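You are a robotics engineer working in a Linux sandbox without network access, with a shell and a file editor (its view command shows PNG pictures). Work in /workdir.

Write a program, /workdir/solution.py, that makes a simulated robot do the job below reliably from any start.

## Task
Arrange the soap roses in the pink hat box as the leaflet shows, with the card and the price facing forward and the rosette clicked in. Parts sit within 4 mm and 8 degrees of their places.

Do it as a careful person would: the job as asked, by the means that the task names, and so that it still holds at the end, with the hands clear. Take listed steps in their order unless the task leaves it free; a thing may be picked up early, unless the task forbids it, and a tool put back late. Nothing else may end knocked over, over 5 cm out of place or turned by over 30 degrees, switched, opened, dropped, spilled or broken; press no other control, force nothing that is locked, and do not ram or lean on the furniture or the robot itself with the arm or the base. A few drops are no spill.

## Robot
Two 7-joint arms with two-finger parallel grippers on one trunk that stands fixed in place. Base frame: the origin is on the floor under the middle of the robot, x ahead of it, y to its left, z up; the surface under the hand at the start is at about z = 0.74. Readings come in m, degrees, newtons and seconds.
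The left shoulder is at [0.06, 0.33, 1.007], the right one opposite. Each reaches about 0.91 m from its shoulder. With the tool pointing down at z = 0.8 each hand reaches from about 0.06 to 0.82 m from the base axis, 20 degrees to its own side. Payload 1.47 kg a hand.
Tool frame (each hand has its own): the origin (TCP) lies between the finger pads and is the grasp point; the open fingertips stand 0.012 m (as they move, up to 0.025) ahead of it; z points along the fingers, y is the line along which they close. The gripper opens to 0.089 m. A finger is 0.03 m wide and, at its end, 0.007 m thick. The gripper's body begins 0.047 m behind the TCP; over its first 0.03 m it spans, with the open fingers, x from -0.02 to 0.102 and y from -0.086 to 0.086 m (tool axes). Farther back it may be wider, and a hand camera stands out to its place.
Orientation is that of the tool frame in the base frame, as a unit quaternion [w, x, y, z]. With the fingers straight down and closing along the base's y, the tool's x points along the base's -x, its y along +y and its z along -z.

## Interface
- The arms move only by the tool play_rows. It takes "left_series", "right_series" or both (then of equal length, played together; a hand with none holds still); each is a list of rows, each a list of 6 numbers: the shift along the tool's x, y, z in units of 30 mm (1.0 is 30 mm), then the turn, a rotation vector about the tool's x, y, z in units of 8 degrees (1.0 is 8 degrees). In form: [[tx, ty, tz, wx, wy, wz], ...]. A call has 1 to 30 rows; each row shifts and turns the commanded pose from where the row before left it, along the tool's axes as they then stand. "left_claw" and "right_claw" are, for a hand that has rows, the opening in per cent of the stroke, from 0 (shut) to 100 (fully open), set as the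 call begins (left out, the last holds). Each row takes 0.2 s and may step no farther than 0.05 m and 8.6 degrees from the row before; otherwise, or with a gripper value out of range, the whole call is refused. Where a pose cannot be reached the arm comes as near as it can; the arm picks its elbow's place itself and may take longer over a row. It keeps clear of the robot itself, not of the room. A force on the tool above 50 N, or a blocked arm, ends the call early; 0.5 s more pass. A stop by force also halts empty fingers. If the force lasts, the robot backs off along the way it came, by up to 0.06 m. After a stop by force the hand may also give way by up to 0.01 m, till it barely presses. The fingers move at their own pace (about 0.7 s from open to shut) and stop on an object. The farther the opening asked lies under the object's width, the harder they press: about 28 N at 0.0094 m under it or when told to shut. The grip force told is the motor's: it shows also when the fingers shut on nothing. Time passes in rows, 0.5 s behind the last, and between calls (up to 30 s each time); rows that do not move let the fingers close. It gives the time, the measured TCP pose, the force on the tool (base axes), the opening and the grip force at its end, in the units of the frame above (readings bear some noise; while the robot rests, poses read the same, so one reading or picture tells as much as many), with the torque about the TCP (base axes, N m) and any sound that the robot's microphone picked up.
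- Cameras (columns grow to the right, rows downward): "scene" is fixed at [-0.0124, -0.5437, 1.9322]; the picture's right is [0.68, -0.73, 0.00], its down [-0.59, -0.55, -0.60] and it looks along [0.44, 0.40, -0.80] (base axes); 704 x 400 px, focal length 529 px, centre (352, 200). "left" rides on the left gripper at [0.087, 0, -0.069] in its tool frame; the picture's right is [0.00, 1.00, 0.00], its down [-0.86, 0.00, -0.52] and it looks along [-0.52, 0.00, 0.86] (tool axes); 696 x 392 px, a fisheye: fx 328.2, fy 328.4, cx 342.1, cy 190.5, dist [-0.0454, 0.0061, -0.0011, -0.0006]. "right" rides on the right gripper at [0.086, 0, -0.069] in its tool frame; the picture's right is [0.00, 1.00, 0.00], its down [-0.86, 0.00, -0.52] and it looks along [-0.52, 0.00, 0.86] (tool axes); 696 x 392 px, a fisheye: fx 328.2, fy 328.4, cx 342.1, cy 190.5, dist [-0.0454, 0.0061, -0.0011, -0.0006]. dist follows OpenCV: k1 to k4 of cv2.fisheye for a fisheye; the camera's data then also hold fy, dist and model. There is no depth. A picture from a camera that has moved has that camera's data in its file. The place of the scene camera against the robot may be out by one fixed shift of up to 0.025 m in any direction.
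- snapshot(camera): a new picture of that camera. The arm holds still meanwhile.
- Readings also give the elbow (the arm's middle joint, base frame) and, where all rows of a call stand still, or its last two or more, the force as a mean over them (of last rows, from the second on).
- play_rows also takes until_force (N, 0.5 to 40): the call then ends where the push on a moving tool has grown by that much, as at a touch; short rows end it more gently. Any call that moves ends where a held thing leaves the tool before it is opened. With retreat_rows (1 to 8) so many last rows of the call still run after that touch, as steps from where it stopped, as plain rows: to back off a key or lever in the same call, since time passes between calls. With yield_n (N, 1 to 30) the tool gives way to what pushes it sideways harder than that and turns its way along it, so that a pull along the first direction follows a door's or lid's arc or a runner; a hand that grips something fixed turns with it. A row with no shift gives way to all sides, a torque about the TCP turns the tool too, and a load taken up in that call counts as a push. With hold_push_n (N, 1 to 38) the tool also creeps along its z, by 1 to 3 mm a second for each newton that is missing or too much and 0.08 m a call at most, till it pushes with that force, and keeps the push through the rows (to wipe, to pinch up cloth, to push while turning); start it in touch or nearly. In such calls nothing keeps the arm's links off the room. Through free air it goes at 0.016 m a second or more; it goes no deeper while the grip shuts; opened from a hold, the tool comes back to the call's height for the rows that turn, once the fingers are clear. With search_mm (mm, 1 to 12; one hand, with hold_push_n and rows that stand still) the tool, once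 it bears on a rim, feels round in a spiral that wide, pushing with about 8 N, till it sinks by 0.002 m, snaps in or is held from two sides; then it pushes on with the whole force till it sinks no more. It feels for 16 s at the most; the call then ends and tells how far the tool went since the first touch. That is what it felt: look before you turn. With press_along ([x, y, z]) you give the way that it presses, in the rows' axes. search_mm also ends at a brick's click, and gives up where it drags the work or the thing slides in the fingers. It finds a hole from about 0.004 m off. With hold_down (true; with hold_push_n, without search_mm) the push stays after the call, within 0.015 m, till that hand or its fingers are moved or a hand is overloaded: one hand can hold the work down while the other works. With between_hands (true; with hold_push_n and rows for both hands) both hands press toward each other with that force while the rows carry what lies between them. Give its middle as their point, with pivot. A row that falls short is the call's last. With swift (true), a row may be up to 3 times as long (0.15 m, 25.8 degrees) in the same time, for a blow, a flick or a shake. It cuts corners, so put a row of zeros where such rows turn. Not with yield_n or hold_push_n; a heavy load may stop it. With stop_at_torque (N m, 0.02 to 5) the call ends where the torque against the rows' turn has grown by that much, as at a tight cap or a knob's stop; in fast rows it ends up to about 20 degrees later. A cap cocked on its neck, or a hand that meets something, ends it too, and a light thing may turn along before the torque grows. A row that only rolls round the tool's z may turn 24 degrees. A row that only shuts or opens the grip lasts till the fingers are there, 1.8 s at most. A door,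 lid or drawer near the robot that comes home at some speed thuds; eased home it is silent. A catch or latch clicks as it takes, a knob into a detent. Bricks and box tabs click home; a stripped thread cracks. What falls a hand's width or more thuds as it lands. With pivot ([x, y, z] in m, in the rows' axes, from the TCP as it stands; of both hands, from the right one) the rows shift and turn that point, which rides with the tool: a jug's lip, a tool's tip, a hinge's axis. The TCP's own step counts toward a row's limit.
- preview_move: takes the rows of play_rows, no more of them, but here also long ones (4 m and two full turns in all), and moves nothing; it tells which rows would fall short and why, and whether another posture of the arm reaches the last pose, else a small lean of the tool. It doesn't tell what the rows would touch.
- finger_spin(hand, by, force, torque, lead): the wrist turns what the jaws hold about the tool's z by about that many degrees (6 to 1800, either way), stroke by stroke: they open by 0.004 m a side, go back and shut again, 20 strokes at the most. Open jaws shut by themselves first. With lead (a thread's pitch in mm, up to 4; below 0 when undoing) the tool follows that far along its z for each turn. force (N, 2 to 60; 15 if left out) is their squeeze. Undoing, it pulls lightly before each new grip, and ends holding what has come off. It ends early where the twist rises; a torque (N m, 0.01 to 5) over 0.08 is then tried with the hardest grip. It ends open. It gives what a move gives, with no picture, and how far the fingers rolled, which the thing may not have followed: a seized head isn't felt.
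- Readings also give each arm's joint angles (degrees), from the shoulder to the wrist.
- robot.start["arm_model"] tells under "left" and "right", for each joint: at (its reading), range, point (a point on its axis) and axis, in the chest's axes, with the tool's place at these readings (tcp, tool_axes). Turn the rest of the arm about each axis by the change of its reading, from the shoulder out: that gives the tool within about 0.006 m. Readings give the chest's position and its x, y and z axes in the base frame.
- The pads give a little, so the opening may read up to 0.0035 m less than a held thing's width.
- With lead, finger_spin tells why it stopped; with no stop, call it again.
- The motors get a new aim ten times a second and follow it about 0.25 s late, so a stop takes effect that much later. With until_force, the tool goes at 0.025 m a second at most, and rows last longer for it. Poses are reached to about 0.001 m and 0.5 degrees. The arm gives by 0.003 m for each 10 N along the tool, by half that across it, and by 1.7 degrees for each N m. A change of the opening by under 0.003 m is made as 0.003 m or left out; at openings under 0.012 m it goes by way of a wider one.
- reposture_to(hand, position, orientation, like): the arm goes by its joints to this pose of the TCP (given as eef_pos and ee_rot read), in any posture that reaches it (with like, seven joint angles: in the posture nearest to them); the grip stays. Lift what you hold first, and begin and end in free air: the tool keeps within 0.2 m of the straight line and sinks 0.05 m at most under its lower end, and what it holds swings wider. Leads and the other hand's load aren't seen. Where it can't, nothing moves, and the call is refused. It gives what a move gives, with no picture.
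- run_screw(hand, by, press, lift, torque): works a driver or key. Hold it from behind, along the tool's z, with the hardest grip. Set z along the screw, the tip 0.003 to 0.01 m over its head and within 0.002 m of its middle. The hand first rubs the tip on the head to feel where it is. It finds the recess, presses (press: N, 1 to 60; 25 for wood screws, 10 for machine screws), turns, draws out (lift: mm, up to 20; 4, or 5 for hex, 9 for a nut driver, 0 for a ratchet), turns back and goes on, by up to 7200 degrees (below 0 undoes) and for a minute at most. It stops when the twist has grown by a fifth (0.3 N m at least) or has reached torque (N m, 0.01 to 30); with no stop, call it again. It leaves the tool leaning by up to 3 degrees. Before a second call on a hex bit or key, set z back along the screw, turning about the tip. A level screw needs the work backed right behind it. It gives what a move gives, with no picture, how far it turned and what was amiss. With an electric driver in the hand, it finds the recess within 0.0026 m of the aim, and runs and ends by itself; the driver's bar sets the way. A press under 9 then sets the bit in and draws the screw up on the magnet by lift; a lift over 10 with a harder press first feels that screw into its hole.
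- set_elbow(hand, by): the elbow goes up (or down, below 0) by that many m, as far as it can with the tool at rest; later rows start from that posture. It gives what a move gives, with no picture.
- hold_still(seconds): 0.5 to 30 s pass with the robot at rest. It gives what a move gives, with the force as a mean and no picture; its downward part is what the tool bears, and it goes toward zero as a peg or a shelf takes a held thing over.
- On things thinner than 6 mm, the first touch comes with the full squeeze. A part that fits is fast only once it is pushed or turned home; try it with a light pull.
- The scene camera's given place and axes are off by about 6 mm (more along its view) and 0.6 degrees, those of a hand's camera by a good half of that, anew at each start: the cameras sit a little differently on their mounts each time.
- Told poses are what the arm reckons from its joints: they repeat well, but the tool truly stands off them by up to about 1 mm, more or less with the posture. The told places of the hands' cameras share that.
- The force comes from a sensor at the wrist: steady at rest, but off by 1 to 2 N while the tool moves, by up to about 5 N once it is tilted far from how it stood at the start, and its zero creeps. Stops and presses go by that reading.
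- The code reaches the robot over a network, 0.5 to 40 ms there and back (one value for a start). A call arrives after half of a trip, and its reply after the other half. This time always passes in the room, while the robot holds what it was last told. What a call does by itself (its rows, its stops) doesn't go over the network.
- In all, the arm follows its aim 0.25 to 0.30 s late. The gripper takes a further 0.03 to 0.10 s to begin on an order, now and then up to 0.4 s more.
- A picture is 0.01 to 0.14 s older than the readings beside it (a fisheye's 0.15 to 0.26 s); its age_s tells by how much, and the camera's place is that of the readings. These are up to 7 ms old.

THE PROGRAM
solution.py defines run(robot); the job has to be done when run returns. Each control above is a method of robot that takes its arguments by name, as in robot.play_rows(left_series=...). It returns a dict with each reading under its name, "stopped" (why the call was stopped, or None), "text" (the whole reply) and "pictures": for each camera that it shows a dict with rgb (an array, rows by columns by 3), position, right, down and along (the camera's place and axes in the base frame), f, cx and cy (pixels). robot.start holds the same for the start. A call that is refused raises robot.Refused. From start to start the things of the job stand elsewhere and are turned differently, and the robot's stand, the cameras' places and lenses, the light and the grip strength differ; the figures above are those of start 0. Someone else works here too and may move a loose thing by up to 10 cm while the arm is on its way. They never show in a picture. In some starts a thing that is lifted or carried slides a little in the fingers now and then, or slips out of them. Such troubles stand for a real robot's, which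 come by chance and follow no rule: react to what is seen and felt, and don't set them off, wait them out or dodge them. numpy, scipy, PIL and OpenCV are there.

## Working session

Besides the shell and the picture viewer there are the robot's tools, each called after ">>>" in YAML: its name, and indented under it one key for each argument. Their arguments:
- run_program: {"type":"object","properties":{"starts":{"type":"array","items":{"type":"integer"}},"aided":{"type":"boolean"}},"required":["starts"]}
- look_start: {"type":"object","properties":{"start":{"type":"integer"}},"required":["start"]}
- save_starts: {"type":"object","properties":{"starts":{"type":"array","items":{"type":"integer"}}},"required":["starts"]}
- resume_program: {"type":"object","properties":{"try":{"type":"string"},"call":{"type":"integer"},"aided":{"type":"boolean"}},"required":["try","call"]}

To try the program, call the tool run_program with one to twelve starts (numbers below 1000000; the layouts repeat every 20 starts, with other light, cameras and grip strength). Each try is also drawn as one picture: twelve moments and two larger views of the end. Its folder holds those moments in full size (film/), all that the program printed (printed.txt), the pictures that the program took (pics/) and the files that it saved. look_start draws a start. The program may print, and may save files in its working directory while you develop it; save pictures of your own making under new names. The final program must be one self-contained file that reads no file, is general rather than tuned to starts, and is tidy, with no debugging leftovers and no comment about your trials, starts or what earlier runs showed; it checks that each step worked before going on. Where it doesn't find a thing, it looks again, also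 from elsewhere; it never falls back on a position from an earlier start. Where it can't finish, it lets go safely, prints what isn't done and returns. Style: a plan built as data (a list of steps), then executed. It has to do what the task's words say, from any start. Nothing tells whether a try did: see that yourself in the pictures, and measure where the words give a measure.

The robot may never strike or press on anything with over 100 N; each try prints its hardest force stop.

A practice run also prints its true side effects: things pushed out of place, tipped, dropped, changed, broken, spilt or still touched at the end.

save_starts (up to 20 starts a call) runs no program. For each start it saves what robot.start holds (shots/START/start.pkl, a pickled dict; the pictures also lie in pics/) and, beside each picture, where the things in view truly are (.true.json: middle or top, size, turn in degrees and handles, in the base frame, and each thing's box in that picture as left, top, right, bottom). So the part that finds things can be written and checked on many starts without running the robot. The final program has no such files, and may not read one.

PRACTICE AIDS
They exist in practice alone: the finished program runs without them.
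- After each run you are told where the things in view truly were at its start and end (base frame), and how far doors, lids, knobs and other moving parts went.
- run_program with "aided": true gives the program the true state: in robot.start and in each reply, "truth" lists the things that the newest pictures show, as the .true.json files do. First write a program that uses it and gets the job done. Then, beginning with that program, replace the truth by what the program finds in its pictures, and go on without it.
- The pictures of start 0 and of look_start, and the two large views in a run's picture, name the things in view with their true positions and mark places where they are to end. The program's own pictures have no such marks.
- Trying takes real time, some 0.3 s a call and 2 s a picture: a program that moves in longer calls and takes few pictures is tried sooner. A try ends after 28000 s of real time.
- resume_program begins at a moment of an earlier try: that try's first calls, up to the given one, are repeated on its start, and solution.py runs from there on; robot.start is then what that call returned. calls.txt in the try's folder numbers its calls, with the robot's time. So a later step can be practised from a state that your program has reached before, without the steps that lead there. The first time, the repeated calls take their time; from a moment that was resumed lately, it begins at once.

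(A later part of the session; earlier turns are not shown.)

```bash
cd /workdir && cat src/10_geo.py src/15_const.py src/17_things.py src/20_pic.py
```

```text
import itertools
from collections import Counter
from contextlib import contextmanager, suppress
from dataclasses import dataclass, replace
from functools import cache, cached_property

import cv2
import numpy as np
from numpy.linalg import inv as inverse
from scipy import ndimage
from scipy.optimize import least_squares
from scipy.spatial.distance import cdist
from scipy.spatial.transform import Rotation

X, Y, Z = np.eye(3)


# ---------------------------------------------------------------- geometry

def norm(v):
    return np.linalg.norm(v, axis=-1)


def unit(v):
    v = np.asarray(v, float)
    return v / (norm(v)[..., None] + 1e-12)


def heading(degrees):
    a = np.radians(degrees)
    return np.stack([np.cos(a), np.sin(a), np.zeros_like(a)], -1)


def azimuth(v):
    return np.degrees(np.arctan2(v[..., 1], v[..., 0]))


def wrap(degrees, period=360):
    return (degrees + period / 2) % period - period / 2


def angle(a, b):
    return np.degrees(np.arccos(np.clip((unit(a) * unit(b)).sum(-1), -1, 1)))


def turn(axis, degrees):
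    return Rotation.from_rotvec(unit(axis) * np.radians(degrees)).as_matrix()


def axes(z, x):
    """The rotation with this z axis whose x axis is nearest to the given one."""
    z = unit(z)
    x = unit(x - z * (z @ x))
    return np.column_stack([x, np.cross(z, x), z])


def frame(p=(0, 0, 0), R=np.eye(3)):
    T = np.eye(4)
    T[:3, :3], T[:3, 3] = R, p
    return T


def carry(T, points):
    """Points given in the frame T (or in each of many frames), in the outer frame."""
    points = np.asarray(points, float)
    if T.ndim == 2:
        return points @ T[:3, :3].T + T[:3, 3]
    return points @ np.swapaxes(T[:, :3, :3], 1, 2) + T[:, None, :3, 3]


def shifted(T, by):
    T = T.copy()
    T[..., :3, 3] += by
    return T


def nudged(T, x):
    """T shifted by x[:3] and turned by the rotation vector x[3:], both in its own axes."""
    return T @ frame(x[:3], Rotation.from_rotvec(x[3:6]).as_matrix())


def apart(A, B):
    """The angle in degrees between two frames, or between each of many."""
    return np.degrees(np.arccos(np.clip(((A[..., :3, :3] * B[..., :3, :3]).sum((-1, -2)) - 1) / 2, -1, 1)))


def spins(count):
    return np.array([frame(R=turn(Z, 360 * k / count)) for k in range(count)])


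def ring(radius, count, z=0.0, first=0.0):
    return radius * heading(first + np.arange(count) * 360 / count) + z * Z


def sphere(count):
    """Directions spread evenly all round."""
    z = np.linspace(-1, 1, count + 2)[1:-1]
    return np.sqrt(1 - z ** 2)[:, None] * heading(137.508 * np.arange(count)) + z[:, None] * Z


def grid(*ranges):
    return np.array(list(itertools.product(*ranges)), float)


class Kinematics:
    """Forward and inverse kinematics of one arm, for many poses at once."""

    def __init__(self, model, chest):
        self.at = np.radians(model['at'])
        self.low, self.high = np.radians(model['range']).T + np.radians([[8], [-8]])
        self.low[3], self.high[3] = np.radians([24, 150])
        self.points = np.array(model['point']) + chest
        self.axes = unit(model['axis'])
        self.cross = np.array([np.cross(np.eye(3), a) for a in self.axes])
        tool_axes = Rotation.from_matrix(np.array(model['tool_axes']).T).as_matrix()
        self.tool = frame(np.array(model['tcp']) + chest, tool_axes)
        self.shoulder = self.points[0]

    def forward(self, q):
        """The tool's poses, the joints' axes and a point on each of them."""
        n = len(q)
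        T = np.tile(np.eye(4), (n, 1, 1))
        R, t = T[:, :3, :3], T[:, :3, 3]
        directions, points = np.empty((n, 7, 3)), np.empty((n, 7, 3))
        for j, K in enumerate(self.cross):
            directions[:, j], points[:, j] = R @ self.axes[j], R @ self.points[j] + t
            a = (q[:, j] - self.at[j])[:, None, None]
            R = R @ (np.eye(3) + np.sin(a) * K + (1 - np.cos(a)) * (K @ K))
            t = points[:, j] - R @ self.points[j]
        T[:, :3, :3], T[:, :3, 3] = R, t
        return T @ self.tool, directions, points

    def follow(self, poses, q, swing=None, steps=20):
        """Joint angles for the poses, reached from q, and which of them are reached."""
        for step in range(steps):
            T, directions, points = self.forward(q)
            spin = Rotation.from_matrix(poses[:, :3, :3] @ np.swapaxes(T[:, :3, :3], 1, 2))
            error = np.c_[poses[:, :3, 3] - T[:, :3, 3], 0.25 * spin.as_rotvec()]
            J = np.concatenate([np.cross(directions, T[:, None, :3, 3] - points), 0.25 * directions], 2)
            pull = np.zeros_like(q)
            if swing is not None and step < steps - 10:
                pull[:, 2] = 0.5 * (swing - q[:, 2])
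            ease = np.where((q <= self.low) | (q >= self.high), 0.05, 1.0) * [1, 1, 0.5, 1, 1, 1, 1]
            Jw = J * ease[:, :, None]
            rest = error - np.einsum('nji,nj->ni', J, pull)
            move = Jw @ np.linalg.solve(np.swapaxes(J, 1, 2) @ Jw + 2e-5 * np.eye(6), rest[:, :, None])
            move = move[:, :, 0] + pull
            move /= np.maximum(1, np.abs(move).max(1, keepdims=True) / 0.4)
            q = np.clip(q + move, self.low, self.high)
        return q, norm(error) < 0.001

    def solve(self, poses):
        """Joint angles for the poses, with the elbow as high as may be, and which are reached."""
        poses = np.asarray(poses).reshape(-1, 4, 4)
        best, done = np.zeros((len(poses), 7)), np.zeros(len(poses), bool)
        wrist = poses[:, :3, 3] - 0.25 * poses[:, :3, 2] - self.shoulder
        for swing in np.radians([0, 35, -35]):
            todo = np.flatnonzero(~done & (norm(wrist) < 0.76))
            if not len(todo):
                break
            q = np.tile(np.radians([0.0, 10, 0, 95, 0, 85, 0]), (len(todo), 1))
            q[:, 0] = -np.sign(self.shoulder[1]) * np.radians(azimuth(wrist[todo]))
            T, directions, _ = self.forward(q)
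            E = np.swapaxes(T[:, :3, :3], 1, 2) @ poses[todo, :3, :3]
            twist = np.arctan2(E[:, 1, 0] - E[:, 0, 1], E[:, 0, 0] + E[:, 1, 1])
            q[:, 6] = twist * np.sign((directions[:, 6] * T[:, :3, 2]).sum(1))
            best[todo], done[todo] = self.follow(poses[todo], q, swing, 32)
        return best, done
# ---------------------------------------------------------------- the things' measures (m)

TABLE, RACKS = 0.74, 0.034

# The box's frame: origin in the middle of the foam's top, x to the box's front, z up.
FOAM = TABLE + 0.070
BOX_RADIUS, RIM = 0.0985, 0.012
OUTER_HOLES = ring(0.0775, 10)
KEY_TOP = 0.010
SOCKET = np.array([0.1048, -0.0397, 0.006])
POCKET = np.array([0.1000, 0.0467, 0.006])

# The riser's frame: origin in the middle of its top, x to one of its holes.
RISER_RADIUS, RISER_HEIGHT, TUBE = 0.0515, 0.028, 0.030
INNER_HOLES = ring(0.037, 5)

STROKE = 0.089
CAMERA = frame([0.0865, 0, -0.069], axes([-0.517, 0, 0.856], Y))


def reach(width):
    """How far the fingertips stand ahead of the TCP at this opening."""
    return np.sqrt(0.055 ** 2 - (width / 2 - 0.009) ** 2) - 0.030


def finger_blocks(width):
    """Both fingers as blocks in the tool frame, each given by its ranges in x, y and z."""
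    pad, tip = width / 2, reach(width)
    one = [[(-0.016, 0.016), (pad, pad + 0.007), (tip - 0.012, tip)],
           [(-0.016, 0.016), (pad, pad + 0.013), (tip - 0.043, tip - 0.012)],
           [(-0.011, 0.011), (pad, pad + 0.027), (tip - 0.058, tip - 0.040)],
           [(-0.009, 0.009), (0.01, max(pad + 0.045, 0.07)), (-0.062, tip - 0.055)]]
    return one + [[x, (-y[1], -y[0]), z] for x, y, z in one]
# ---------------------------------------------------------------- the things' shapes
# A loose thing's z axis points to the end that goes into its place, its x axis out of its face.

def lathe(*profile):
    """The corners of a convex body round the z axis, from its radii and their heights."""
    return np.concatenate([ring(radius, 12, z) for radius, z in profile])


@dataclass
class Coat:
    """Convex bodies of one colour. Pixels of the hiding colours tell nothing about them."""
    colour: str
    bodies: list
    weight: float = 1.0
    hiding: tuple = ()


@dataclass
class Solid:
    """A block with these half sizes; with two of them, a cylinder's radius and half height."""
    pose: np.ndarray
    half: tuple

    def distance(self, points):
        p = np.abs((points - self.pose[:3, 3]) @ self.pose[:3, :3])
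        if len(self.half) == 2:
            p = np.stack([np.hypot(p[..., 0], p[..., 1]), p[..., 2]], -1)
        p = p - self.half
        return norm(np.maximum(p, 0)) + np.minimum(p.max(-1), 0)

    def balls(self, pose):
        """Spheres that fill it, in the frame in which its thing has this pose."""
        half = np.r_[self.half[0], self.half][-3:]
        radius = max(half.min(), 0.005)
        filling = balls(radius, *[np.linspace(-1, 1, int(np.ceil(h / radius))) * max(h - radius, 0) for h in half])
        return carry_balls(pose @ self.pose, filling)


def rod(radius, low, high):
    return Solid(frame((low + high) / 2 * Z), (radius, (high - low) / 2))


def block(*ranges):
    return Solid(frame(np.mean(ranges, 1)), tuple(np.ptp(ranges, axis=1) / 2))


def balls(radius, *ranges):
    """Spheres on a grid, each a row of x, y, z and radius."""
    return grid(*ranges, [radius])


def carry_balls(T, spheres):
    return np.c_[carry(T, spheres[:, :3]), spheres[:, 3]]


STEM = [lathe((0.0025, 0.0), (0.0025, 0.0395), (0.0012, 0.041)), lathe((0.0026, 0.002), (0.0055, -0.004))]
HEAD = [lathe((0.008, -0.008), (0.0165, -0.014), (0.0195, -0.023), (0.0185, -0.034), (0.013, -0.040))]
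POST = [grid([-0.0027, 0.014], [-0.0045, 0.0045], [-0.005, 0.005]), lathe((0.003, 0.005), (0.003, 0.0205), (0.0014, 0.0225))]
SATIN = [lathe((0.016, 0.0125), (0.0246, 0.019), (0.0246, 0.0255), (0.013, 0.032))[:, ::-1] - 0.0055 * Z]
CARD = [grid([-0.001, 0.001], [-0.028, 0.028], [-0.019, 0.019])]
PRICE = [grid([-0.0008, 0.0008], [-0.021, 0.021], [-0.014, 0.028])]
TAB = [grid([-0.0008, 0.0008], [-0.015, 0.015], [0.028, 0.058])]

SOLIDS = {
    'box': [rod(BOX_RADIUS + 0.002, TABLE - FOAM, RIM), block((0.095, 0.114), (-0.05, -0.03), (-0.022, 0.006)),
            block((0.088, 0.106), (0.027, 0.066), (-0.022, 0.006))],
    'riser': [rod(RISER_RADIUS, -RISER_HEIGHT, 0), rod(0.008, 0, TUBE)],
    'rose': [rod(0.02, -0.039, -0.008), rod(0.003, -0.008, 0.041)],
    'rosette': [Solid(frame([0.023, 0, -0.0055], axes(X, Z)), (0.024, 0.008)), block((-0.003, 0.015), (-0.005, 0.005), (-0.005, 0.022))],
    'price': [block((-0.001, 0.001), (-0.021, 0.021), (-0.014, 0.058))],
    'card': [block((-0.001, 0.001), (-0.028, 0.028), (-0.019, 0.019)), rod(0.002, 0.019, 0.097)],
}

# The two wooden boards that the parts come on: their holes as seen from above, and their bodies.
PLATE = block((-0.131, 0.131), (-0.1, 0.1), (0, 0.008))
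RACK_ROWS, RACK_HOLES = 0.0673 * np.array([1.5, 0.5, -0.5, -1.5]), 0.0673 * np.array([-1, 0, 1])
RACK_BARS = [block((x - 0.0155, x + 0.0155), (-0.093, 0.093), (0, RACKS)) for x in RACK_ROWS]
HOLDERS = np.array([[0.030, -0.065, 0], [-0.035, -0.062, 0], [-0.094, -0.061, 0]])
BOARDS = [(grid(RACK_ROWS, RACK_HOLES, [0]), [PLATE, *RACK_BARS]),
          (np.r_[grid(RACK_ROWS[:1], RACK_HOLES, [0]), HOLDERS],
           [PLATE, RACK_BARS[0], *[Solid(frame(at + RACKS / 2 * Z), (0.009, y, RACKS / 2)) for at, y in zip(HOLDERS, (0.009, 0.02, 0.009))]])]


@dataclass(eq=False)
class Thing:
    kind: str
    pose: np.ndarray
    colour: str = ''
    score: float = 0.0
    place: object = None
    retries: int = 0
    held: str = ''

    @property
    def at(self):
        return self.pose[:3, 3]

    @property
    def upright(self):
        return self.kind == 'riser' or self.pose[2, 2] < -0.9

    @property
    def name(self):
        return f'{self.colour} {self.kind}'.strip()

    @property
    def solids(self):
        return [Solid(self.pose @ solid.pose, solid.half) for solid in SOLIDS[self.kind]]

    @property
    def coats(self):
        if self.kind == 'rose' and self.held == 'head':
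            return [Coat('stem', STEM)]
        if self.kind == 'rose' and (self.held or self.upright):
            return [Coat(self.colour, HEAD, 0.15)]
        if self.kind == 'rose':
            return [Coat('stem', STEM, 1.0, (self.colour,)), Coat(self.colour, HEAD, 0.25, ('stem',))]
        if self.kind == 'rosette':
            bodies = [body * [1, 0.7 if self.held else 1, 1] for body in POST + SATIN]
            return [Coat('satin' if self.held else 'post', bodies[:2]), Coat('satin', bodies, 0.6)]
        return [Coat('white', CARD if self.kind == 'card' else PRICE + TAB if self.held else PRICE, hiding=('satin',))]
# ---------------------------------------------------------------- pictures

def ramp(x, low, high):
    """0 at low, 1 at high, straight in between."""
    return np.clip((x - low) / (high - low), 0, 1)


def band(x, low, high, soft):
    return ramp(x, low - soft, low + soft) * ramp(x, high + soft, high - soft)


# Each takes a pixel's brightness, red and blue (logarithms, the wood's being 0) and gives 0 to 1.
COLOURS = {
    'wood': lambda l, r, b: band(r + 0.5 * b + 0.08 * l, -0.06, 0.15, 0.02) * band(b, -0.3, 0.15, 0.02) * ramp(l, -1.7, -1.4),
    'green': lambda l, r, b: ramp(-r - 0.5 * np.maximum(b, 0), 0.12, 0.42) * ramp(b, 0.3, 0.2),
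    'stem': lambda l, r, b: ramp(-r, 0.12, 0.42) * ramp(-b, 0.01, 0.11),
    'foam': lambda l, r, b: ramp(-r, 0.3, 0.45) * band(b, -0.1, 0.2, 0.04),
    'cream': lambda l, r, b: ramp(0.4 * b - r - 0.11 * l, 0.1, 0.16) * band(r, -0.33, 0.04, 0.03) * band(b, -0.1, 0.4, 0.04),
    'pink': lambda l, r, b: ramp(b, 0.2, 0.45) * ramp(r, 0.1, 0.3) * ramp(r - b, 0.45, 0.2),
    'red': lambda l, r, b: ramp(r, 0.35, 0.7) * ramp(r - b, 0.2, 0.45) * ramp(b, 0.0, 0.15),
    'satin': lambda l, r, b: ramp(b, 0.15, 0.4) * ramp(r + b, 0.35, 0.75),
    'paper': lambda l, r, b: ramp(b, 0.08, 0.2) * ramp(r - b, 0.5, 0.3) * ramp(l, -1.3, -1.0),
    'white': lambda l, r, b: ramp(b - r, 0.07, 0.16) * ramp(r + b, 0.34, 0.24) * ramp(r + b, -0.16, -0.08) * ramp(l, -1.3, -1.0),
    'hole': lambda l, r, b: ramp(cv2.morphologyEx(l, cv2.MORPH_BLACKHAT, disc(7)), 0.25, 0.7) * ramp(r, -0.2, -0.1),
    'dark': lambda l, r, b: ramp(l, -0.95, -1.25) * ramp(r + 0.11 * l, 0, -0.06),
    'box': lambda l, r, b: band(r, -0.07, 0.3, 0.05) * band(b, 0.2, 0.48, 0.05),
}


class Camera:
    """What is learnt about a hand's camera: how it sits on its mount, how far its arm's readings are off, how it shows the wood."""

    def __init__(self):
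        self.offset, self.shift = np.eye(4), np.zeros(3)
        self.wood = None


class Picture:
    """A fisheye picture with its place, and maps of how well each pixel fits the job's colours."""

    def __init__(self, data, camera, opening):
        self.rgb, self.camera, self.opening = data['rgb'], camera, opening
        self.maps = {}
        told = np.column_stack([data['right'], data['down'], data['along']])
        self.told = frame(data['position'], Rotation.from_matrix(told).as_matrix())
        self.focal, self.centre = np.array([data['f'], data['fy']]), np.array([data['cx'], data['cy']])
        self.lens = np.r_[data['dist'][::-1], 1]
        self.size = np.array(self.rgb.shape[1::-1])

    @property
    def pose(self):
        return shifted(self.told, self.camera.shift) @ self.camera.offset

    @property
    def eye(self):
        return self.pose[:3, 3]

    def project(self, points, pose=None):
        pose = self.pose if pose is None else pose
        v = (points - pose[:3, 3]) @ pose[:3, :3]
        r = np.hypot(v[..., 0], v[..., 1]) + 1e-12
        theta = np.minimum(np.arctan2(r, v[..., 2]), 1.6)
        return v[..., :2] * (theta * np.polyval(self.lens, theta ** 2) / r)[..., None] * self.focal + self.centre

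    def rays(self, pixels):
        xy = (np.asarray(pixels, float) - self.centre) / self.focal
        r = theta = norm(xy) + 1e-12
        for _ in range(6):
            theta = r / np.polyval(self.lens, np.minimum(theta, 1.6) ** 2)
        v = np.concatenate([xy * (np.sin(theta) / r)[..., None], np.cos(theta)[..., None]], -1)
        return v @ self.pose[:3, :3].T

    def on_level(self, pixels, z):
        rays = self.rays(pixels)
        return self.eye + rays * ((z - self.eye[2]) / np.minimum(rays[..., 2], -1e-3))[..., None]

    def read(self, image, points):
        """The image's values where the points show; 0 outside of it."""
        pixels = self.project(points).astype(np.float32).reshape(-1, 2)
        count = len(pixels)
        if not count:
            return np.zeros(points.shape[:-1] + image.shape[2:])
        pixels = np.resize(pixels, (-(-count // 500), 500, 2))
        values = cv2.remap(image, pixels, None, cv2.INTER_LINEAR)
        return values.reshape(-1, *image.shape[2:])[:count].reshape(*points.shape[:-1], *image.shape[2:])

    @cached_property
    def raw_tones(self):
        """Per pixel the logarithms of brightness, red over green and blue over green."""
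        r, g, b = np.log(cv2.GaussianBlur(self.rgb.astype(np.float32), (0, 0), 0.8) + 6).transpose(2, 0, 1)
        return np.dstack([np.maximum(np.maximum(r, g), b), r - g, b - g])

    @cached_property
    def tones(self):
        return self.raw_tones - self.camera.wood

    @cached_property
    def seen(self):
        """1 where the pixel shows the room, 0 at the own fingers and the picture's edges."""
        seen = np.zeros(self.rgb.shape[:2], np.float32)
        cv2.circle(seen, tuple(self.centre.astype(int).tolist()), 325, 1.0, -1)
        seen[:3], seen[-32:] = 0, 0
        for block in finger_blocks(self.opening):
            corners = self.project(grid(*block), CAMERA @ self.camera.offset)
            cv2.fillConvexPoly(seen, cv2.convexHull(corners.astype(np.int32)), 0.0)
        return cv2.erode(seen, np.ones((11, 11)))

    @cached_property
    def bare(self):
        """1 where nothing but wood shows."""
        return cv2.GaussianBlur(self.map('wood'), (0, 0), 1.2)

    def map(self, colour):
        if colour not in self.maps:
            self.maps[colour] = (COLOURS[colour](*self.tones.transpose(2, 0, 1)) * self.seen).astype(np.float32)
        return self.maps[colour]


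def learn_wood(camera, pictures):
    """Takes the commonest colour on the table as the camera's reference."""
    table = grid(np.arange(0.25, 0.75, 0.01), np.arange(-0.45, 0.55, 0.01), [TABLE])
    tones = np.concatenate([p.read(p.raw_tones, table) for p in pictures])
    tones = tones[tones[:, 0] > np.log(60)]
    wood = np.median(tones, 0)
    for _ in range(4):
        wood = np.median(tones[norm(tones[:, 1:] - wood[1:]) < 0.12], 0)
    camera.wood = wood.astype(np.float32)
```

```bash
cd /workdir && cat src/25_fit.py src/30_find.py src/32_loose.py src/40_scene.py
```

```text
# ---------------------------------------------------------------- fitting shapes to pictures

class Patch:
    """The part of a picture around a point, as a pinhole camera aimed at that point would show it."""

    def __init__(self, picture, centre, half, coats, step):
        self.picture, self.step, self.middle = picture, step, round(half / step)
        self.depth = norm(centre - picture.eye)
        view = frame(picture.eye, axes(centre - picture.eye, picture.pose[:3, 0]))
        self.view = inverse(view)
        self.points = carry(view, level_grid(self.depth * Z, half, step).swapaxes(0, 1))
        self.shown = [self.shade(coat.colour) for coat in coats]
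        self.other = [(1 - shown) * (1 - np.max([self.shade(c) for c in ('dark', *coat.hiding)], 0)) * self.read(picture.seen)
                      for coat, shown in zip(coats, self.shown)]
        self.gain = [shown - other for shown, other in zip(self.shown, self.other)]

    def read(self, image):
        return self.picture.read(image, self.points)

    def shade(self, colour):
        if colour != 'post':
            return self.read(self.picture.map(colour))
        satin, depth = self.shade('satin'), self.read(self.picture.tones)[..., 1:].sum(-1)
        usual = np.percentile(depth[satin > 0.9], 60) if (satin > 0.9).any() else 0
        pale = satin * ramp(depth, 0.93 * usual, 0.8 * usual).astype(np.float32)
        return cv2.morphologyEx(pale, cv2.MORPH_OPEN, disc(0.0015 / self.step))

    def project(self, poses, points):
        v = carry(self.view @ poses, points)
        return v[..., :2] / np.maximum(v[..., 2:], 0.01) * self.depth / self.step + self.middle

    def cover(self, image, poses, bodies):
        """For each pose the image's sum (mm^2) over what the bodies cover."""
        corners = [self.project(poses, body) for body in bodies]
        every = np.concatenate(corners, 1)
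        low = np.clip(every.min(1) - 1, 0, len(image) - 1).astype(int)
        high = np.clip(every.max(1) + 2, low + 1, len(image)).astype(int)
        corners = [np.round((c - low[:, None]) * 16).astype(np.int32) for c in corners]
        sums = np.zeros(len(poses))
        for k, ((left, top), (right, bottom)) in enumerate(zip(low, high)):
            mask = np.zeros((bottom - top, right - left), np.uint8)
            for c in corners:
                cv2.fillConvexPoly(mask, cv2.convexHull(c[k]), 1, shift=4)
            sums[k] = cv2.mean(image[top:bottom, left:right], mask)[0] * cv2.countNonZero(mask)
        return sums * (1000 * self.step) ** 2


def search(score, count, rounds, size=40):
    """The point near the origin with the highest score, by random trials that narrow down."""
    random = np.random.default_rng(0)
    weights = np.log(size // 4 + 0.5) - np.log(np.arange(1, size // 4 + 1))
    weights /= weights.sum()
    mean, covariance = np.zeros(count), np.eye(count)
    for _ in range(rounds):
        steps = random.standard_normal((size // 2, count)) @ np.linalg.cholesky(covariance).T
        steps = np.r_[steps, -steps]
        best = steps[np.argsort(-score(mean + steps))[:len(weights)]]
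        mean = mean + weights @ best
        covariance = 0.5 * covariance + 0.5 * (best.T * weights) @ best + 1e-8 * np.eye(count)
    return mean


def nudges(x):
    T = np.tile(np.eye(4), (len(x), 1, 1))
    T[:, :3, :3], T[:, :3, 3] = Rotation.from_rotvec(x[:, 3:]).as_matrix(), x[:, :3]
    return T


class Sight:
    """A shape and the parts of some pictures where it is expected."""

    def __init__(self, coats, pictures, pose, margin=0.02, step=0.0005):
        self.coats = coats
        corners = np.concatenate([body for coat in coats for body in coat.bodies])
        middle = (corners.min(0) + corners.max(0)) / 2
        half = norm(corners - middle).max() + margin
        self.patches = [Patch(picture, carry(pose, middle), half, coats, step) for picture in pictures]

    def sums(self, layer, poses):
        return np.array([[patch.cover(image, poses, coat.bodies) for coat, image in zip(self.coats, getattr(patch, layer))]
                         for patch in self.patches])

    def score(self, poses):
        return np.array([coat.weight for coat in self.coats]) @ self.sums('gain', poses).sum(0)

    def fit(self, pose, slack, about=None, rounds=22):
        """The best pose near the given one; slack tells how far it may be off along and about the axes of a frame."""
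        about = pose if about is None else about
        free, inner = np.diag(slack)[np.flatnonzero(slack)], inverse(about) @ pose
        x = search(lambda x: self.score(about @ nudges(x @ free) @ inner) - 2 * (x ** 2).sum(1), len(free), rounds)
        return nudged(about, x @ free) @ inner

    def match(self, pose):
        """For each picture and coat, the share of its area in sight that has the right colour."""
        shown, other = self.sums('shown', pose[None])[..., 0], self.sums('other', pose[None])[..., 0]
        return (shown + 2) / (shown + other + 4)
# ---------------------------------------------------------------- finding things

def level_grid(centre, half, step):
    offsets = np.arange(-round(half / step), round(half / step) + 1) * step
    return centre + offsets[:, None, None] * X + offsets[None, :, None] * Y


def table_grid(z, step):
    x, y = np.arange(0.17, 0.95, step), np.arange(-0.62, 0.62, step)
    return x[:, None, None] * X + y[None, :, None] * Y + z * Z


def disc(radius, hollow=-1.0):
    """A round mask; its measures are in cells."""
    n = int(np.ceil(radius))
    r = np.hypot(*np.mgrid[-n:n + 1, -n:n + 1])
    return ((r <= radius) & (r > hollow)).astype(np.uint8)


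def spread(image, mask):
    return cv2.filter2D(image.astype(np.float32), -1, mask / mask.sum())


def peaks(score, least, gap):
    """The cells where the score is highest within so many cells, best first."""
    cells = np.argwhere((score >= cv2.dilate(score, disc(gap))) & (score > least))
    kept = []
    for cell in sorted(cells.tolist(), key=lambda c: -score[c[0], c[1]]):
        if all(np.hypot(cell[0] - k[0], cell[1] - k[1]) > gap for k in kept):
            kept.append(tuple(cell))
    return kept


def vote(pictures, colour, points):
    """How well the points have this colour in the pictures that show them, near and steep views first."""
    total, weights = 0.0, 1e-3
    for picture in pictures:
        sight = picture.eye - points
        weight = (np.maximum(sight[..., 2], 0) * 0.3 / (sight ** 2).sum(-1)) ** 2
        total = total + weight * picture.read(picture.map(colour), points)
        weights = weights + weight * picture.read(picture.seen, points)
    return total / weights


def find_holes(picture, centre, half, colour='green'):
    """The pixels of the middles of the holes in a surface of this colour on the level of centre."""
    step = 0.0005
    points = level_grid(centre, half, step)
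    light = picture.read(picture.tones, points)[..., 0].copy()
    surface = picture.read(picture.map(colour), points)
    around = cv2.morphologyEx(light, cv2.MORPH_CLOSE, disc(0.007 / step))
    around = np.minimum(around, spread(light * surface, disc(16, 12)) / (spread(surface, disc(16, 12)) + 1e-3) + 0.08)
    count, labels, stats, middles = cv2.connectedComponentsWithStats((light < around - 0.24).astype(np.uint8))
    rim = spread(surface, disc(0.0062 / step, 0.0045 / step))
    found = []
    for (_, _, w, h, area), (j, i) in zip(stats[1:], middles[1:]):
        if 130 < area < 360 and area > 0.62 * w * h and max(w, h) < 1.35 * min(w, h) and rim[round(i), round(j)] > 0.8:
            found.append(points[0, 0] + step * (i * X + j * Y))
    return picture.project(np.reshape(found, (-1, 3)))


def pair_holes(picture, pixels, holes, within):
    """Which of the holes show at which of the pixels."""
    if not len(pixels):
        return np.zeros(0, int), pixels
    gaps = norm(np.cross(picture.rays(pixels)[None], (holes - picture.eye)[:, None]))
    near = gaps.min(1) < within
    return np.flatnonzero(near), pixels[gaps.argmin(1)[near]]


def ring_of_holes(spots, holes, pose, within):
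    """The level pose near the given one that lays most of the holes on the spots, turned as little as may be."""
    radius, pitch = norm(holes[0]), 360 / len(holes)
    best, most = None, 0
    for a, b in itertools.permutations(spots[:24], 2):
        half = norm(b - a) / 2
        if 0.25 * radius < half < 0.97 * radius:
            centre = (a + b) / 2 + np.cross(Z, unit(b - a)) * np.sqrt(radius ** 2 - half ** 2)
            swing = wrap(azimuth(a - centre) - azimuth(pose[:3, 0]), pitch)
            trial = frame(centre, turn(Z, azimuth(pose[:3, 0]) + swing))
            hits = ramp(norm(carry(trial, holes)[:, None] - spots[None]).min(1), 0.006, 0.002).sum()
            if hits > most and norm(centre - pose[:3, 3]) < within:
                best, most = trial, hits
    return best, most


def fit_holes(sightings, holes, pose, slack):
    """Refines a pose by the holes' pixels in each picture; slack tells how far it may give in each way."""
    pairs = []
    for within in (0.008, 0.003):
        pairs = [(p, *pair_holes(p, pixels, carry(pose, holes), within)) for p, pixels in sightings]

        def misfit(x):
            placed = carry(nudged(pose, x * slack), holes)
            return np.concatenate([(p.project(placed[k]) - pixels).ravel() for p, k, pixels in pairs] + [0.4 * x])

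        pose = nudged(pose, least_squares(misfit, np.zeros(6), loss='soft_l1').x * slack)
    return pose, sum(len(k) for _, k, _ in pairs)


def fit_ring(pictures, holes, pose, slack, within=0.03):
    """The pose of a ring of holes near the given pose and the number of sightings that bear it out."""
    sightings = [(p, find_holes(p, pose[:3, 3], norm(holes[0]) + within + 0.01)) for p in pictures]
    trials = [ring_of_holes(p.on_level(pixels, pose[2, 3]), holes, pose, within) for p, pixels in sightings]
    best, most = max(trials, key=lambda trial: trial[1])
    return fit_holes(sightings, holes, best, slack) if most > 2.5 else (pose, 0)


def nearest_views(pictures, point, count):
    shown = [p for p in pictures if p.read(p.seen, point + ring(0.02, 6)).mean() > 0.8]
    return sorted(shown, key=lambda p: norm(p.eye - point))[:count]


def box_front(pictures, box):
    """Of the ten ways to lay the ring of holes, the one with the price's pocket and the socket in place."""
    pocket = POCKET + grid([-0.003, 0.003], [-0.01, 0, 0.01, 0.016], [0])
    scores, trials = [], [box @ frame(R=turn(Z, 36 * k)) for k in range(10)]
    for trial in trials:
        socket = carry(trial, SOCKET + np.r_[[0 * Z], ring(0.0065, 6)])
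        dips = [np.median(light[1:]) - light[0] for p in pictures if p.read(p.seen, socket).min() > 0.9
                for light in [p.read(p.tones, socket)[:, 0]]]
        scores.append(vote(pictures, 'box', carry(trial, pocket)).mean() + np.mean(np.clip(dips or [0], 0, 0.7)))
    return trials[int(np.argmax(scores))]


def find_box(pictures):
    points = table_grid(FOAM, 0.006)
    foam = vote(pictures, 'foam', points)
    score = spread(foam, disc(15, 10)) - spread(foam, disc(22, 18))
    for cell in peaks(score, 0.2, 15)[:3]:
        views = nearest_views(pictures, points[cell], 4)
        if views:
            box, count = fit_ring(views, OUTER_HOLES, frame(points[cell]), [0.02, 0.02, 0.001, 0, 0, 0.3], 0.04)
            if count >= 6:
                return box_front(views, box)
    return None


def find_riser(pictures, box):
    points = table_grid(TABLE + RISER_HEIGHT + 0.004, 0.004)
    foam = vote(pictures, 'foam', points)
    score = spread(foam, disc(12, 4)) - spread(foam, disc(18, 15))
    score[norm((points - box[:3, 3])[..., :2]) < BOX_RADIUS + 0.03] = 0
    spots = [(points[cell], 0.03) for cell in peaks(score, 0.3, 12)[:3]] + [(carry(box, (RISER_HEIGHT + 0.006) * Z), 0.07)]
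    for spot, within in spots:
        views = nearest_views(pictures, spot, 4)
        if views:
            riser, count = fit_ring(views, INNER_HOLES, frame(spot), [0.02, 0.02, 0.01, 0.05, 0.05, 0.3], within)
            if count >= 4:
                return riser
    return None


def calibrate(camera, pictures, box):
    """Learns how a camera sits on its mount from the box's holes; gives where it sees the box, if the pictures agree."""
    sightings = [(p, find_holes(p, box[:3, 3], 0.1)) for p in pictures]
    slack = np.r_[0.02, 0.02, 0.003, 0, 0, 0.2, [0.008] * 3, [0.015] * 3]
    x = np.zeros(12)
    for within in (0.015, 0.004):
        holes = carry(nudged(box, x * slack), OUTER_HOLES)
        pairs = [(p, *pair_holes(p, pixels, holes, within)) for p, pixels in sightings]

        def misfit(x):
            placed, offset = carry(nudged(box, x * slack), OUTER_HOLES), nudged(np.eye(4), (x * slack)[6:])
            return np.concatenate([(p.project(placed[k], p.told @ offset) - pixels).ravel()
                                   for p, k, pixels in pairs] + [x])

        x = least_squares(misfit, x, loss='soft_l1').x
        camera.offset = nudged(np.eye(4), (x * slack)[6:])
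    agree = sum(len(k) >= 5 for _, k, _ in pairs) >= 4 and np.std(misfit(x)[:-12]) < 1
    return nudged(box, x * slack)[:3, 3] if agree else None
def emptiness(pictures, points):
    """0 to 1: how surely some picture shows the bare table through the points."""
    best = np.zeros(points.shape[:-1], np.float32)
    for picture in pictures:
        sight = points - picture.eye
        behind = picture.eye + sight * ((TABLE - picture.eye[2]) / np.minimum(sight[..., 2:], -1e-3))
        on_table = (behind[..., 0] > 0.2) & (behind[..., 0] < 0.98) & (np.abs(behind[..., 1] + 0.1) < 0.69)
        best = np.maximum(best, picture.read(picture.bare, points) * on_table)
    return best


def blobs(pictures, colour, z, radius):
    """The middles of round patches of this colour at this height, with their scores."""
    step = 0.004
    points = table_grid(z, step)
    shade = vote(pictures, colour, points)
    score = spread(shade, disc(0.7 * radius / step)) - 0.8 * spread(shade, disc(1.6 * radius / step, 1.25 * radius / step))
    return [(points[cell], score[cell]) for cell in peaks(score, 0.3, 1.2 * radius / step)]


def head_near(pictures, colour, guess):
    """The middle of a rose's head near the guess, at whatever height, and how well the pictures agree on it."""
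    steps = np.arange(-0.021, 0.022, 0.003)
    points = grid(guess[0] + steps, guess[1] + steps, TABLE + np.arange(0.016, 0.1, 0.003))
    scores = []
    for picture in pictures:
        radius, shade = 0.018 * picture.focal[0] / norm(guess - picture.eye), picture.map(colour)
        inside = spread(np.maximum(shade, 0.6 * picture.map('stem')), disc(0.9 * radius))
        scores.append(picture.read(inside - 0.6 * spread(shade, disc(1.4 * radius, 1.1 * radius)), points))
    best = np.argmax(np.sum(scores, 0) - 0.08 * ramp(np.abs(points[:, 2] - TABLE - 0.02), 0, 0.02))
    return points[best], np.median(np.array(scores)[:, best])


def stem_from(pictures, head):
    """The pose of the rose with this head that shows most stem, and how much."""
    ways = sphere(5000)
    ways = ways[head[2] + 0.062 * ways[:, 2] > TABLE]
    stems = head + np.r_[0.022:0.063:0.004, 0.069, 0.074][:, None] * ways[:, None]
    scores = []
    for picture in pictures:
        shade = picture.map('stem')
        ridges = picture.read(cv2.GaussianBlur(shade, (0, 0), 1.0) - cv2.morphologyEx(shade, cv2.MORPH_OPEN, disc(10)), stems)
        scores.append(ridges[:, :-2].mean(1) - 0.15 * ridges[:, -2:].mean(1))
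    best = np.sum(scores, 0).argmax()
    return frame(head + 0.025 * ways[best], axes(ways[best], Z + 1e-3 * X)), np.median(np.array(scores)[:, best])


def lying_rose(pictures, colour, guess):
    head, roundness = head_near(pictures, colour, guess)
    pose, stem = stem_from(pictures, head)
    free = 0.5 + 0.5 * emptiness(pictures, head + ring(0.035, 12)).mean()
    return Thing('rose', pose, colour, max(roundness, 0) * ramp(stem, 0.05, 0.5) * free)


def find_roses(pictures, colour):
    guesses = []
    for head, _ in blobs(pictures, colour, TABLE + 0.022, 0.019) + blobs(pictures, colour, TABLE + 0.05, 0.019):
        if all(norm((head - other)[:2]) > 0.015 for other in guesses):
            guesses.append(head)
    found = [lying_rose(views, colour, head) for head in guesses if (views := nearest_views(pictures, head, 4))]
    for head, score in blobs(pictures, colour, TABLE + 0.075, 0.019):
        inside, beside, under = [emptiness(pictures, head + ring(r, 12, z)).mean() for r, z in ((0.01, 0), (0.03, 0), (0.014, -0.036))]
        found.append(Thing('rose', frame(head - 0.026 * Z, axes(-Z, X)), colour, (score + 1 - inside) / 2 * beside * under))
    return found


def find_rosette(pictures):
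    found = []
    for middle, score in blobs(pictures, 'satin', TABLE + 0.02, 0.023):
        score *= vote(pictures, 'pink', middle + ring(0.012, 12)).mean() * emptiness(pictures, middle + ring(0.04, 12)).mean()
        if score > 0.2 and (views := nearest_views(pictures, middle, 4)):
            score *= 1 - 0.8 * ramp(stem_from(views, middle)[1], 0.2, 0.5)
        found.append(Thing('rosette', frame(middle + 0.022 * Z, axes(X, -Z)), score=score))
    return found


def find_sheets(pictures, kind, z, width):
    """The upright sheets of paper with this width and their middle at this height."""
    step = 0.0025
    points, fronts = table_grid(z, step), heading(np.arange(90, 270, 10.0))
    shade, cells = vote(pictures, 'paper', points), level_grid(0, width, step)
    scores = []
    for front in fronts:
        ahead, aside = np.abs(cells @ front), np.abs(cells @ np.cross(Z, front)) / width
        scores.append(spread(shade, (ahead < 0.002) & (aside < 0.45))
                      - spread(shade, (np.abs(ahead - 0.01) < 0.003) & (aside < 0.45))
                      - spread(shade, (ahead < 0.002) & (np.abs(aside - 0.72) < 0.15)) / 2)
    best, way = np.max(scores, 0), np.argmax(scores, 0)
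    found = []
    for cell in peaks(best, 0.25, 0.02 / step):
        pose = frame(points[cell], axes(-Z, fronts[way[cell]]))
        face = grid([0], np.array([-0.35, 0, 0.35]) * width, [-0.008, 0, 0.008])
        beside = np.r_[face + 0.02 * X, face - 0.02 * X, face - 0.035 * Z]
        score = best[cell] * emptiness(pictures, carry(pose, beside)).mean() ** 2
        found.append(Thing(kind, pose, score=score * vote(pictures, 'paper', carry(pose, face)).mean()))
    return found


def find_boards(pictures, standing):
    """The bodies of the wooden boards, found by their holes and by the things that stand in them."""
    step = 0.002
    points = table_grid(TABLE + RACKS - 0.002, step)
    spots = cv2.dilate(vote(pictures, 'hole', points).astype(np.float32), disc(1))
    for thing in standing:
        spots = np.maximum(spots, ramp(norm((points - thing.at)[..., :2]), 0.01, 0.003))
    bodies = []
    for holes, parts in BOARDS:
        turns = [turn(Z, degrees) for degrees in range(-15, 16)]
        scores = np.array([sum(np.roll(spots, -cell, (0, 1)) for cell in np.round((holes @ R.T)[:, :2] / step).astype(int)) for R in turns])
        k, i, j = np.unravel_index(scores.argmax(), scores.shape)
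        if scores.max() > 0.4 * len(holes):
            pose = frame(np.r_[points[i, j, :2], TABLE], turns[k])
            bodies += [Solid(pose @ part.pose, part.half) for part in parts]
            spots = spots * (bodies[-len(parts)].distance(points) > RACKS)
    return bodies
# ---------------------------------------------------------------- the bench

CELL, WALL, FAR = 0.006, 0.6, 0.08


class Scene:
    """The known things, and the heights of all the rest on the bench."""

    def __init__(self):
        self.things, self.boards = [], []
        self.floor = table_grid(TABLE, CELL)
        self.set_heights(np.clip(1.8 * (self.floor[..., 0] - 0.76), 0.13, 0.3))

    def forget(self, thing):
        self.things = [other for other in self.things if other is not thing or other.kind == 'box']

    def set_heights(self, heights):
        free = np.arange(68) * CELL >= (heights * (self.floor[..., 0] > 0.25))[..., None]
        self.field = ((ndimage.distance_transform_edt(free) - 0.5) * CELL).astype(np.float32)

    def learn_heights(self, pictures):
        """Carves away what shows bare table; tall things are taken to lean back like the leaflet."""
        solid = emptiness(pictures, self.floor + 0.008 * Z) < 0.7
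        for part in [part for thing in self.things for part in thing.solids]:
            solid &= part.distance(self.floor + (part.pose[2, 3] - TABLE) * Z) > 0.014
        solid &= (self.floor[..., 0] > 0.25) & (self.floor[..., 1] < WALL - 0.03)
        solid = ndimage.binary_opening(solid, np.ones((3, 3)))
        labels, count = ndimage.label(solid)
        heights = np.zeros(solid.shape)
        for z in np.arange(0.016, 0.2, 0.008):
            heights[solid] = z
            solid[solid] = emptiness(pictures, self.floor[solid] + z * Z) < 0.7
        heights = ndimage.grey_closing(np.minimum(heights, 0.11), 5)
        for label in np.unique(labels[solid]):
            if (solid & (labels == label)).sum() > 30:
                behind = np.cumsum(np.maximum.accumulate(labels == label, 0), 0) * CELL
                heights = np.maximum(heights, np.minimum(1.8 * behind, 0.3))
                if behind.any(0).sum() * CELL > 0.3:
                    slope = 1.8 * (behind.max(1, keepdims=True) + CELL)
                    heights = np.where(behind > 0, np.minimum(heights, slope), heights)
        self.set_heights(heights)

    def distance(self, points, ignore=()):
        """How far each point is from everything but the ignored things, as far as that is near."""
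        cells = (points - self.floor[0, 0]).T / CELL
        gaps = np.min([ndimage.map_coordinates(self.field, cells, order=1, mode='nearest'),
                       points[:, 2] - TABLE, WALL - points[:, 1]], 0)
        for part in self.boards + [part for thing in self.things if thing not in ignore for part in thing.solids]:
            near = np.flatnonzero(cdist(points, part.pose[None, :3, 3])[:, 0] < norm(np.array(part.half)) + FAR)
            gaps[near] = np.minimum(gaps[near], part.distance(points[near]))
        return gaps
```

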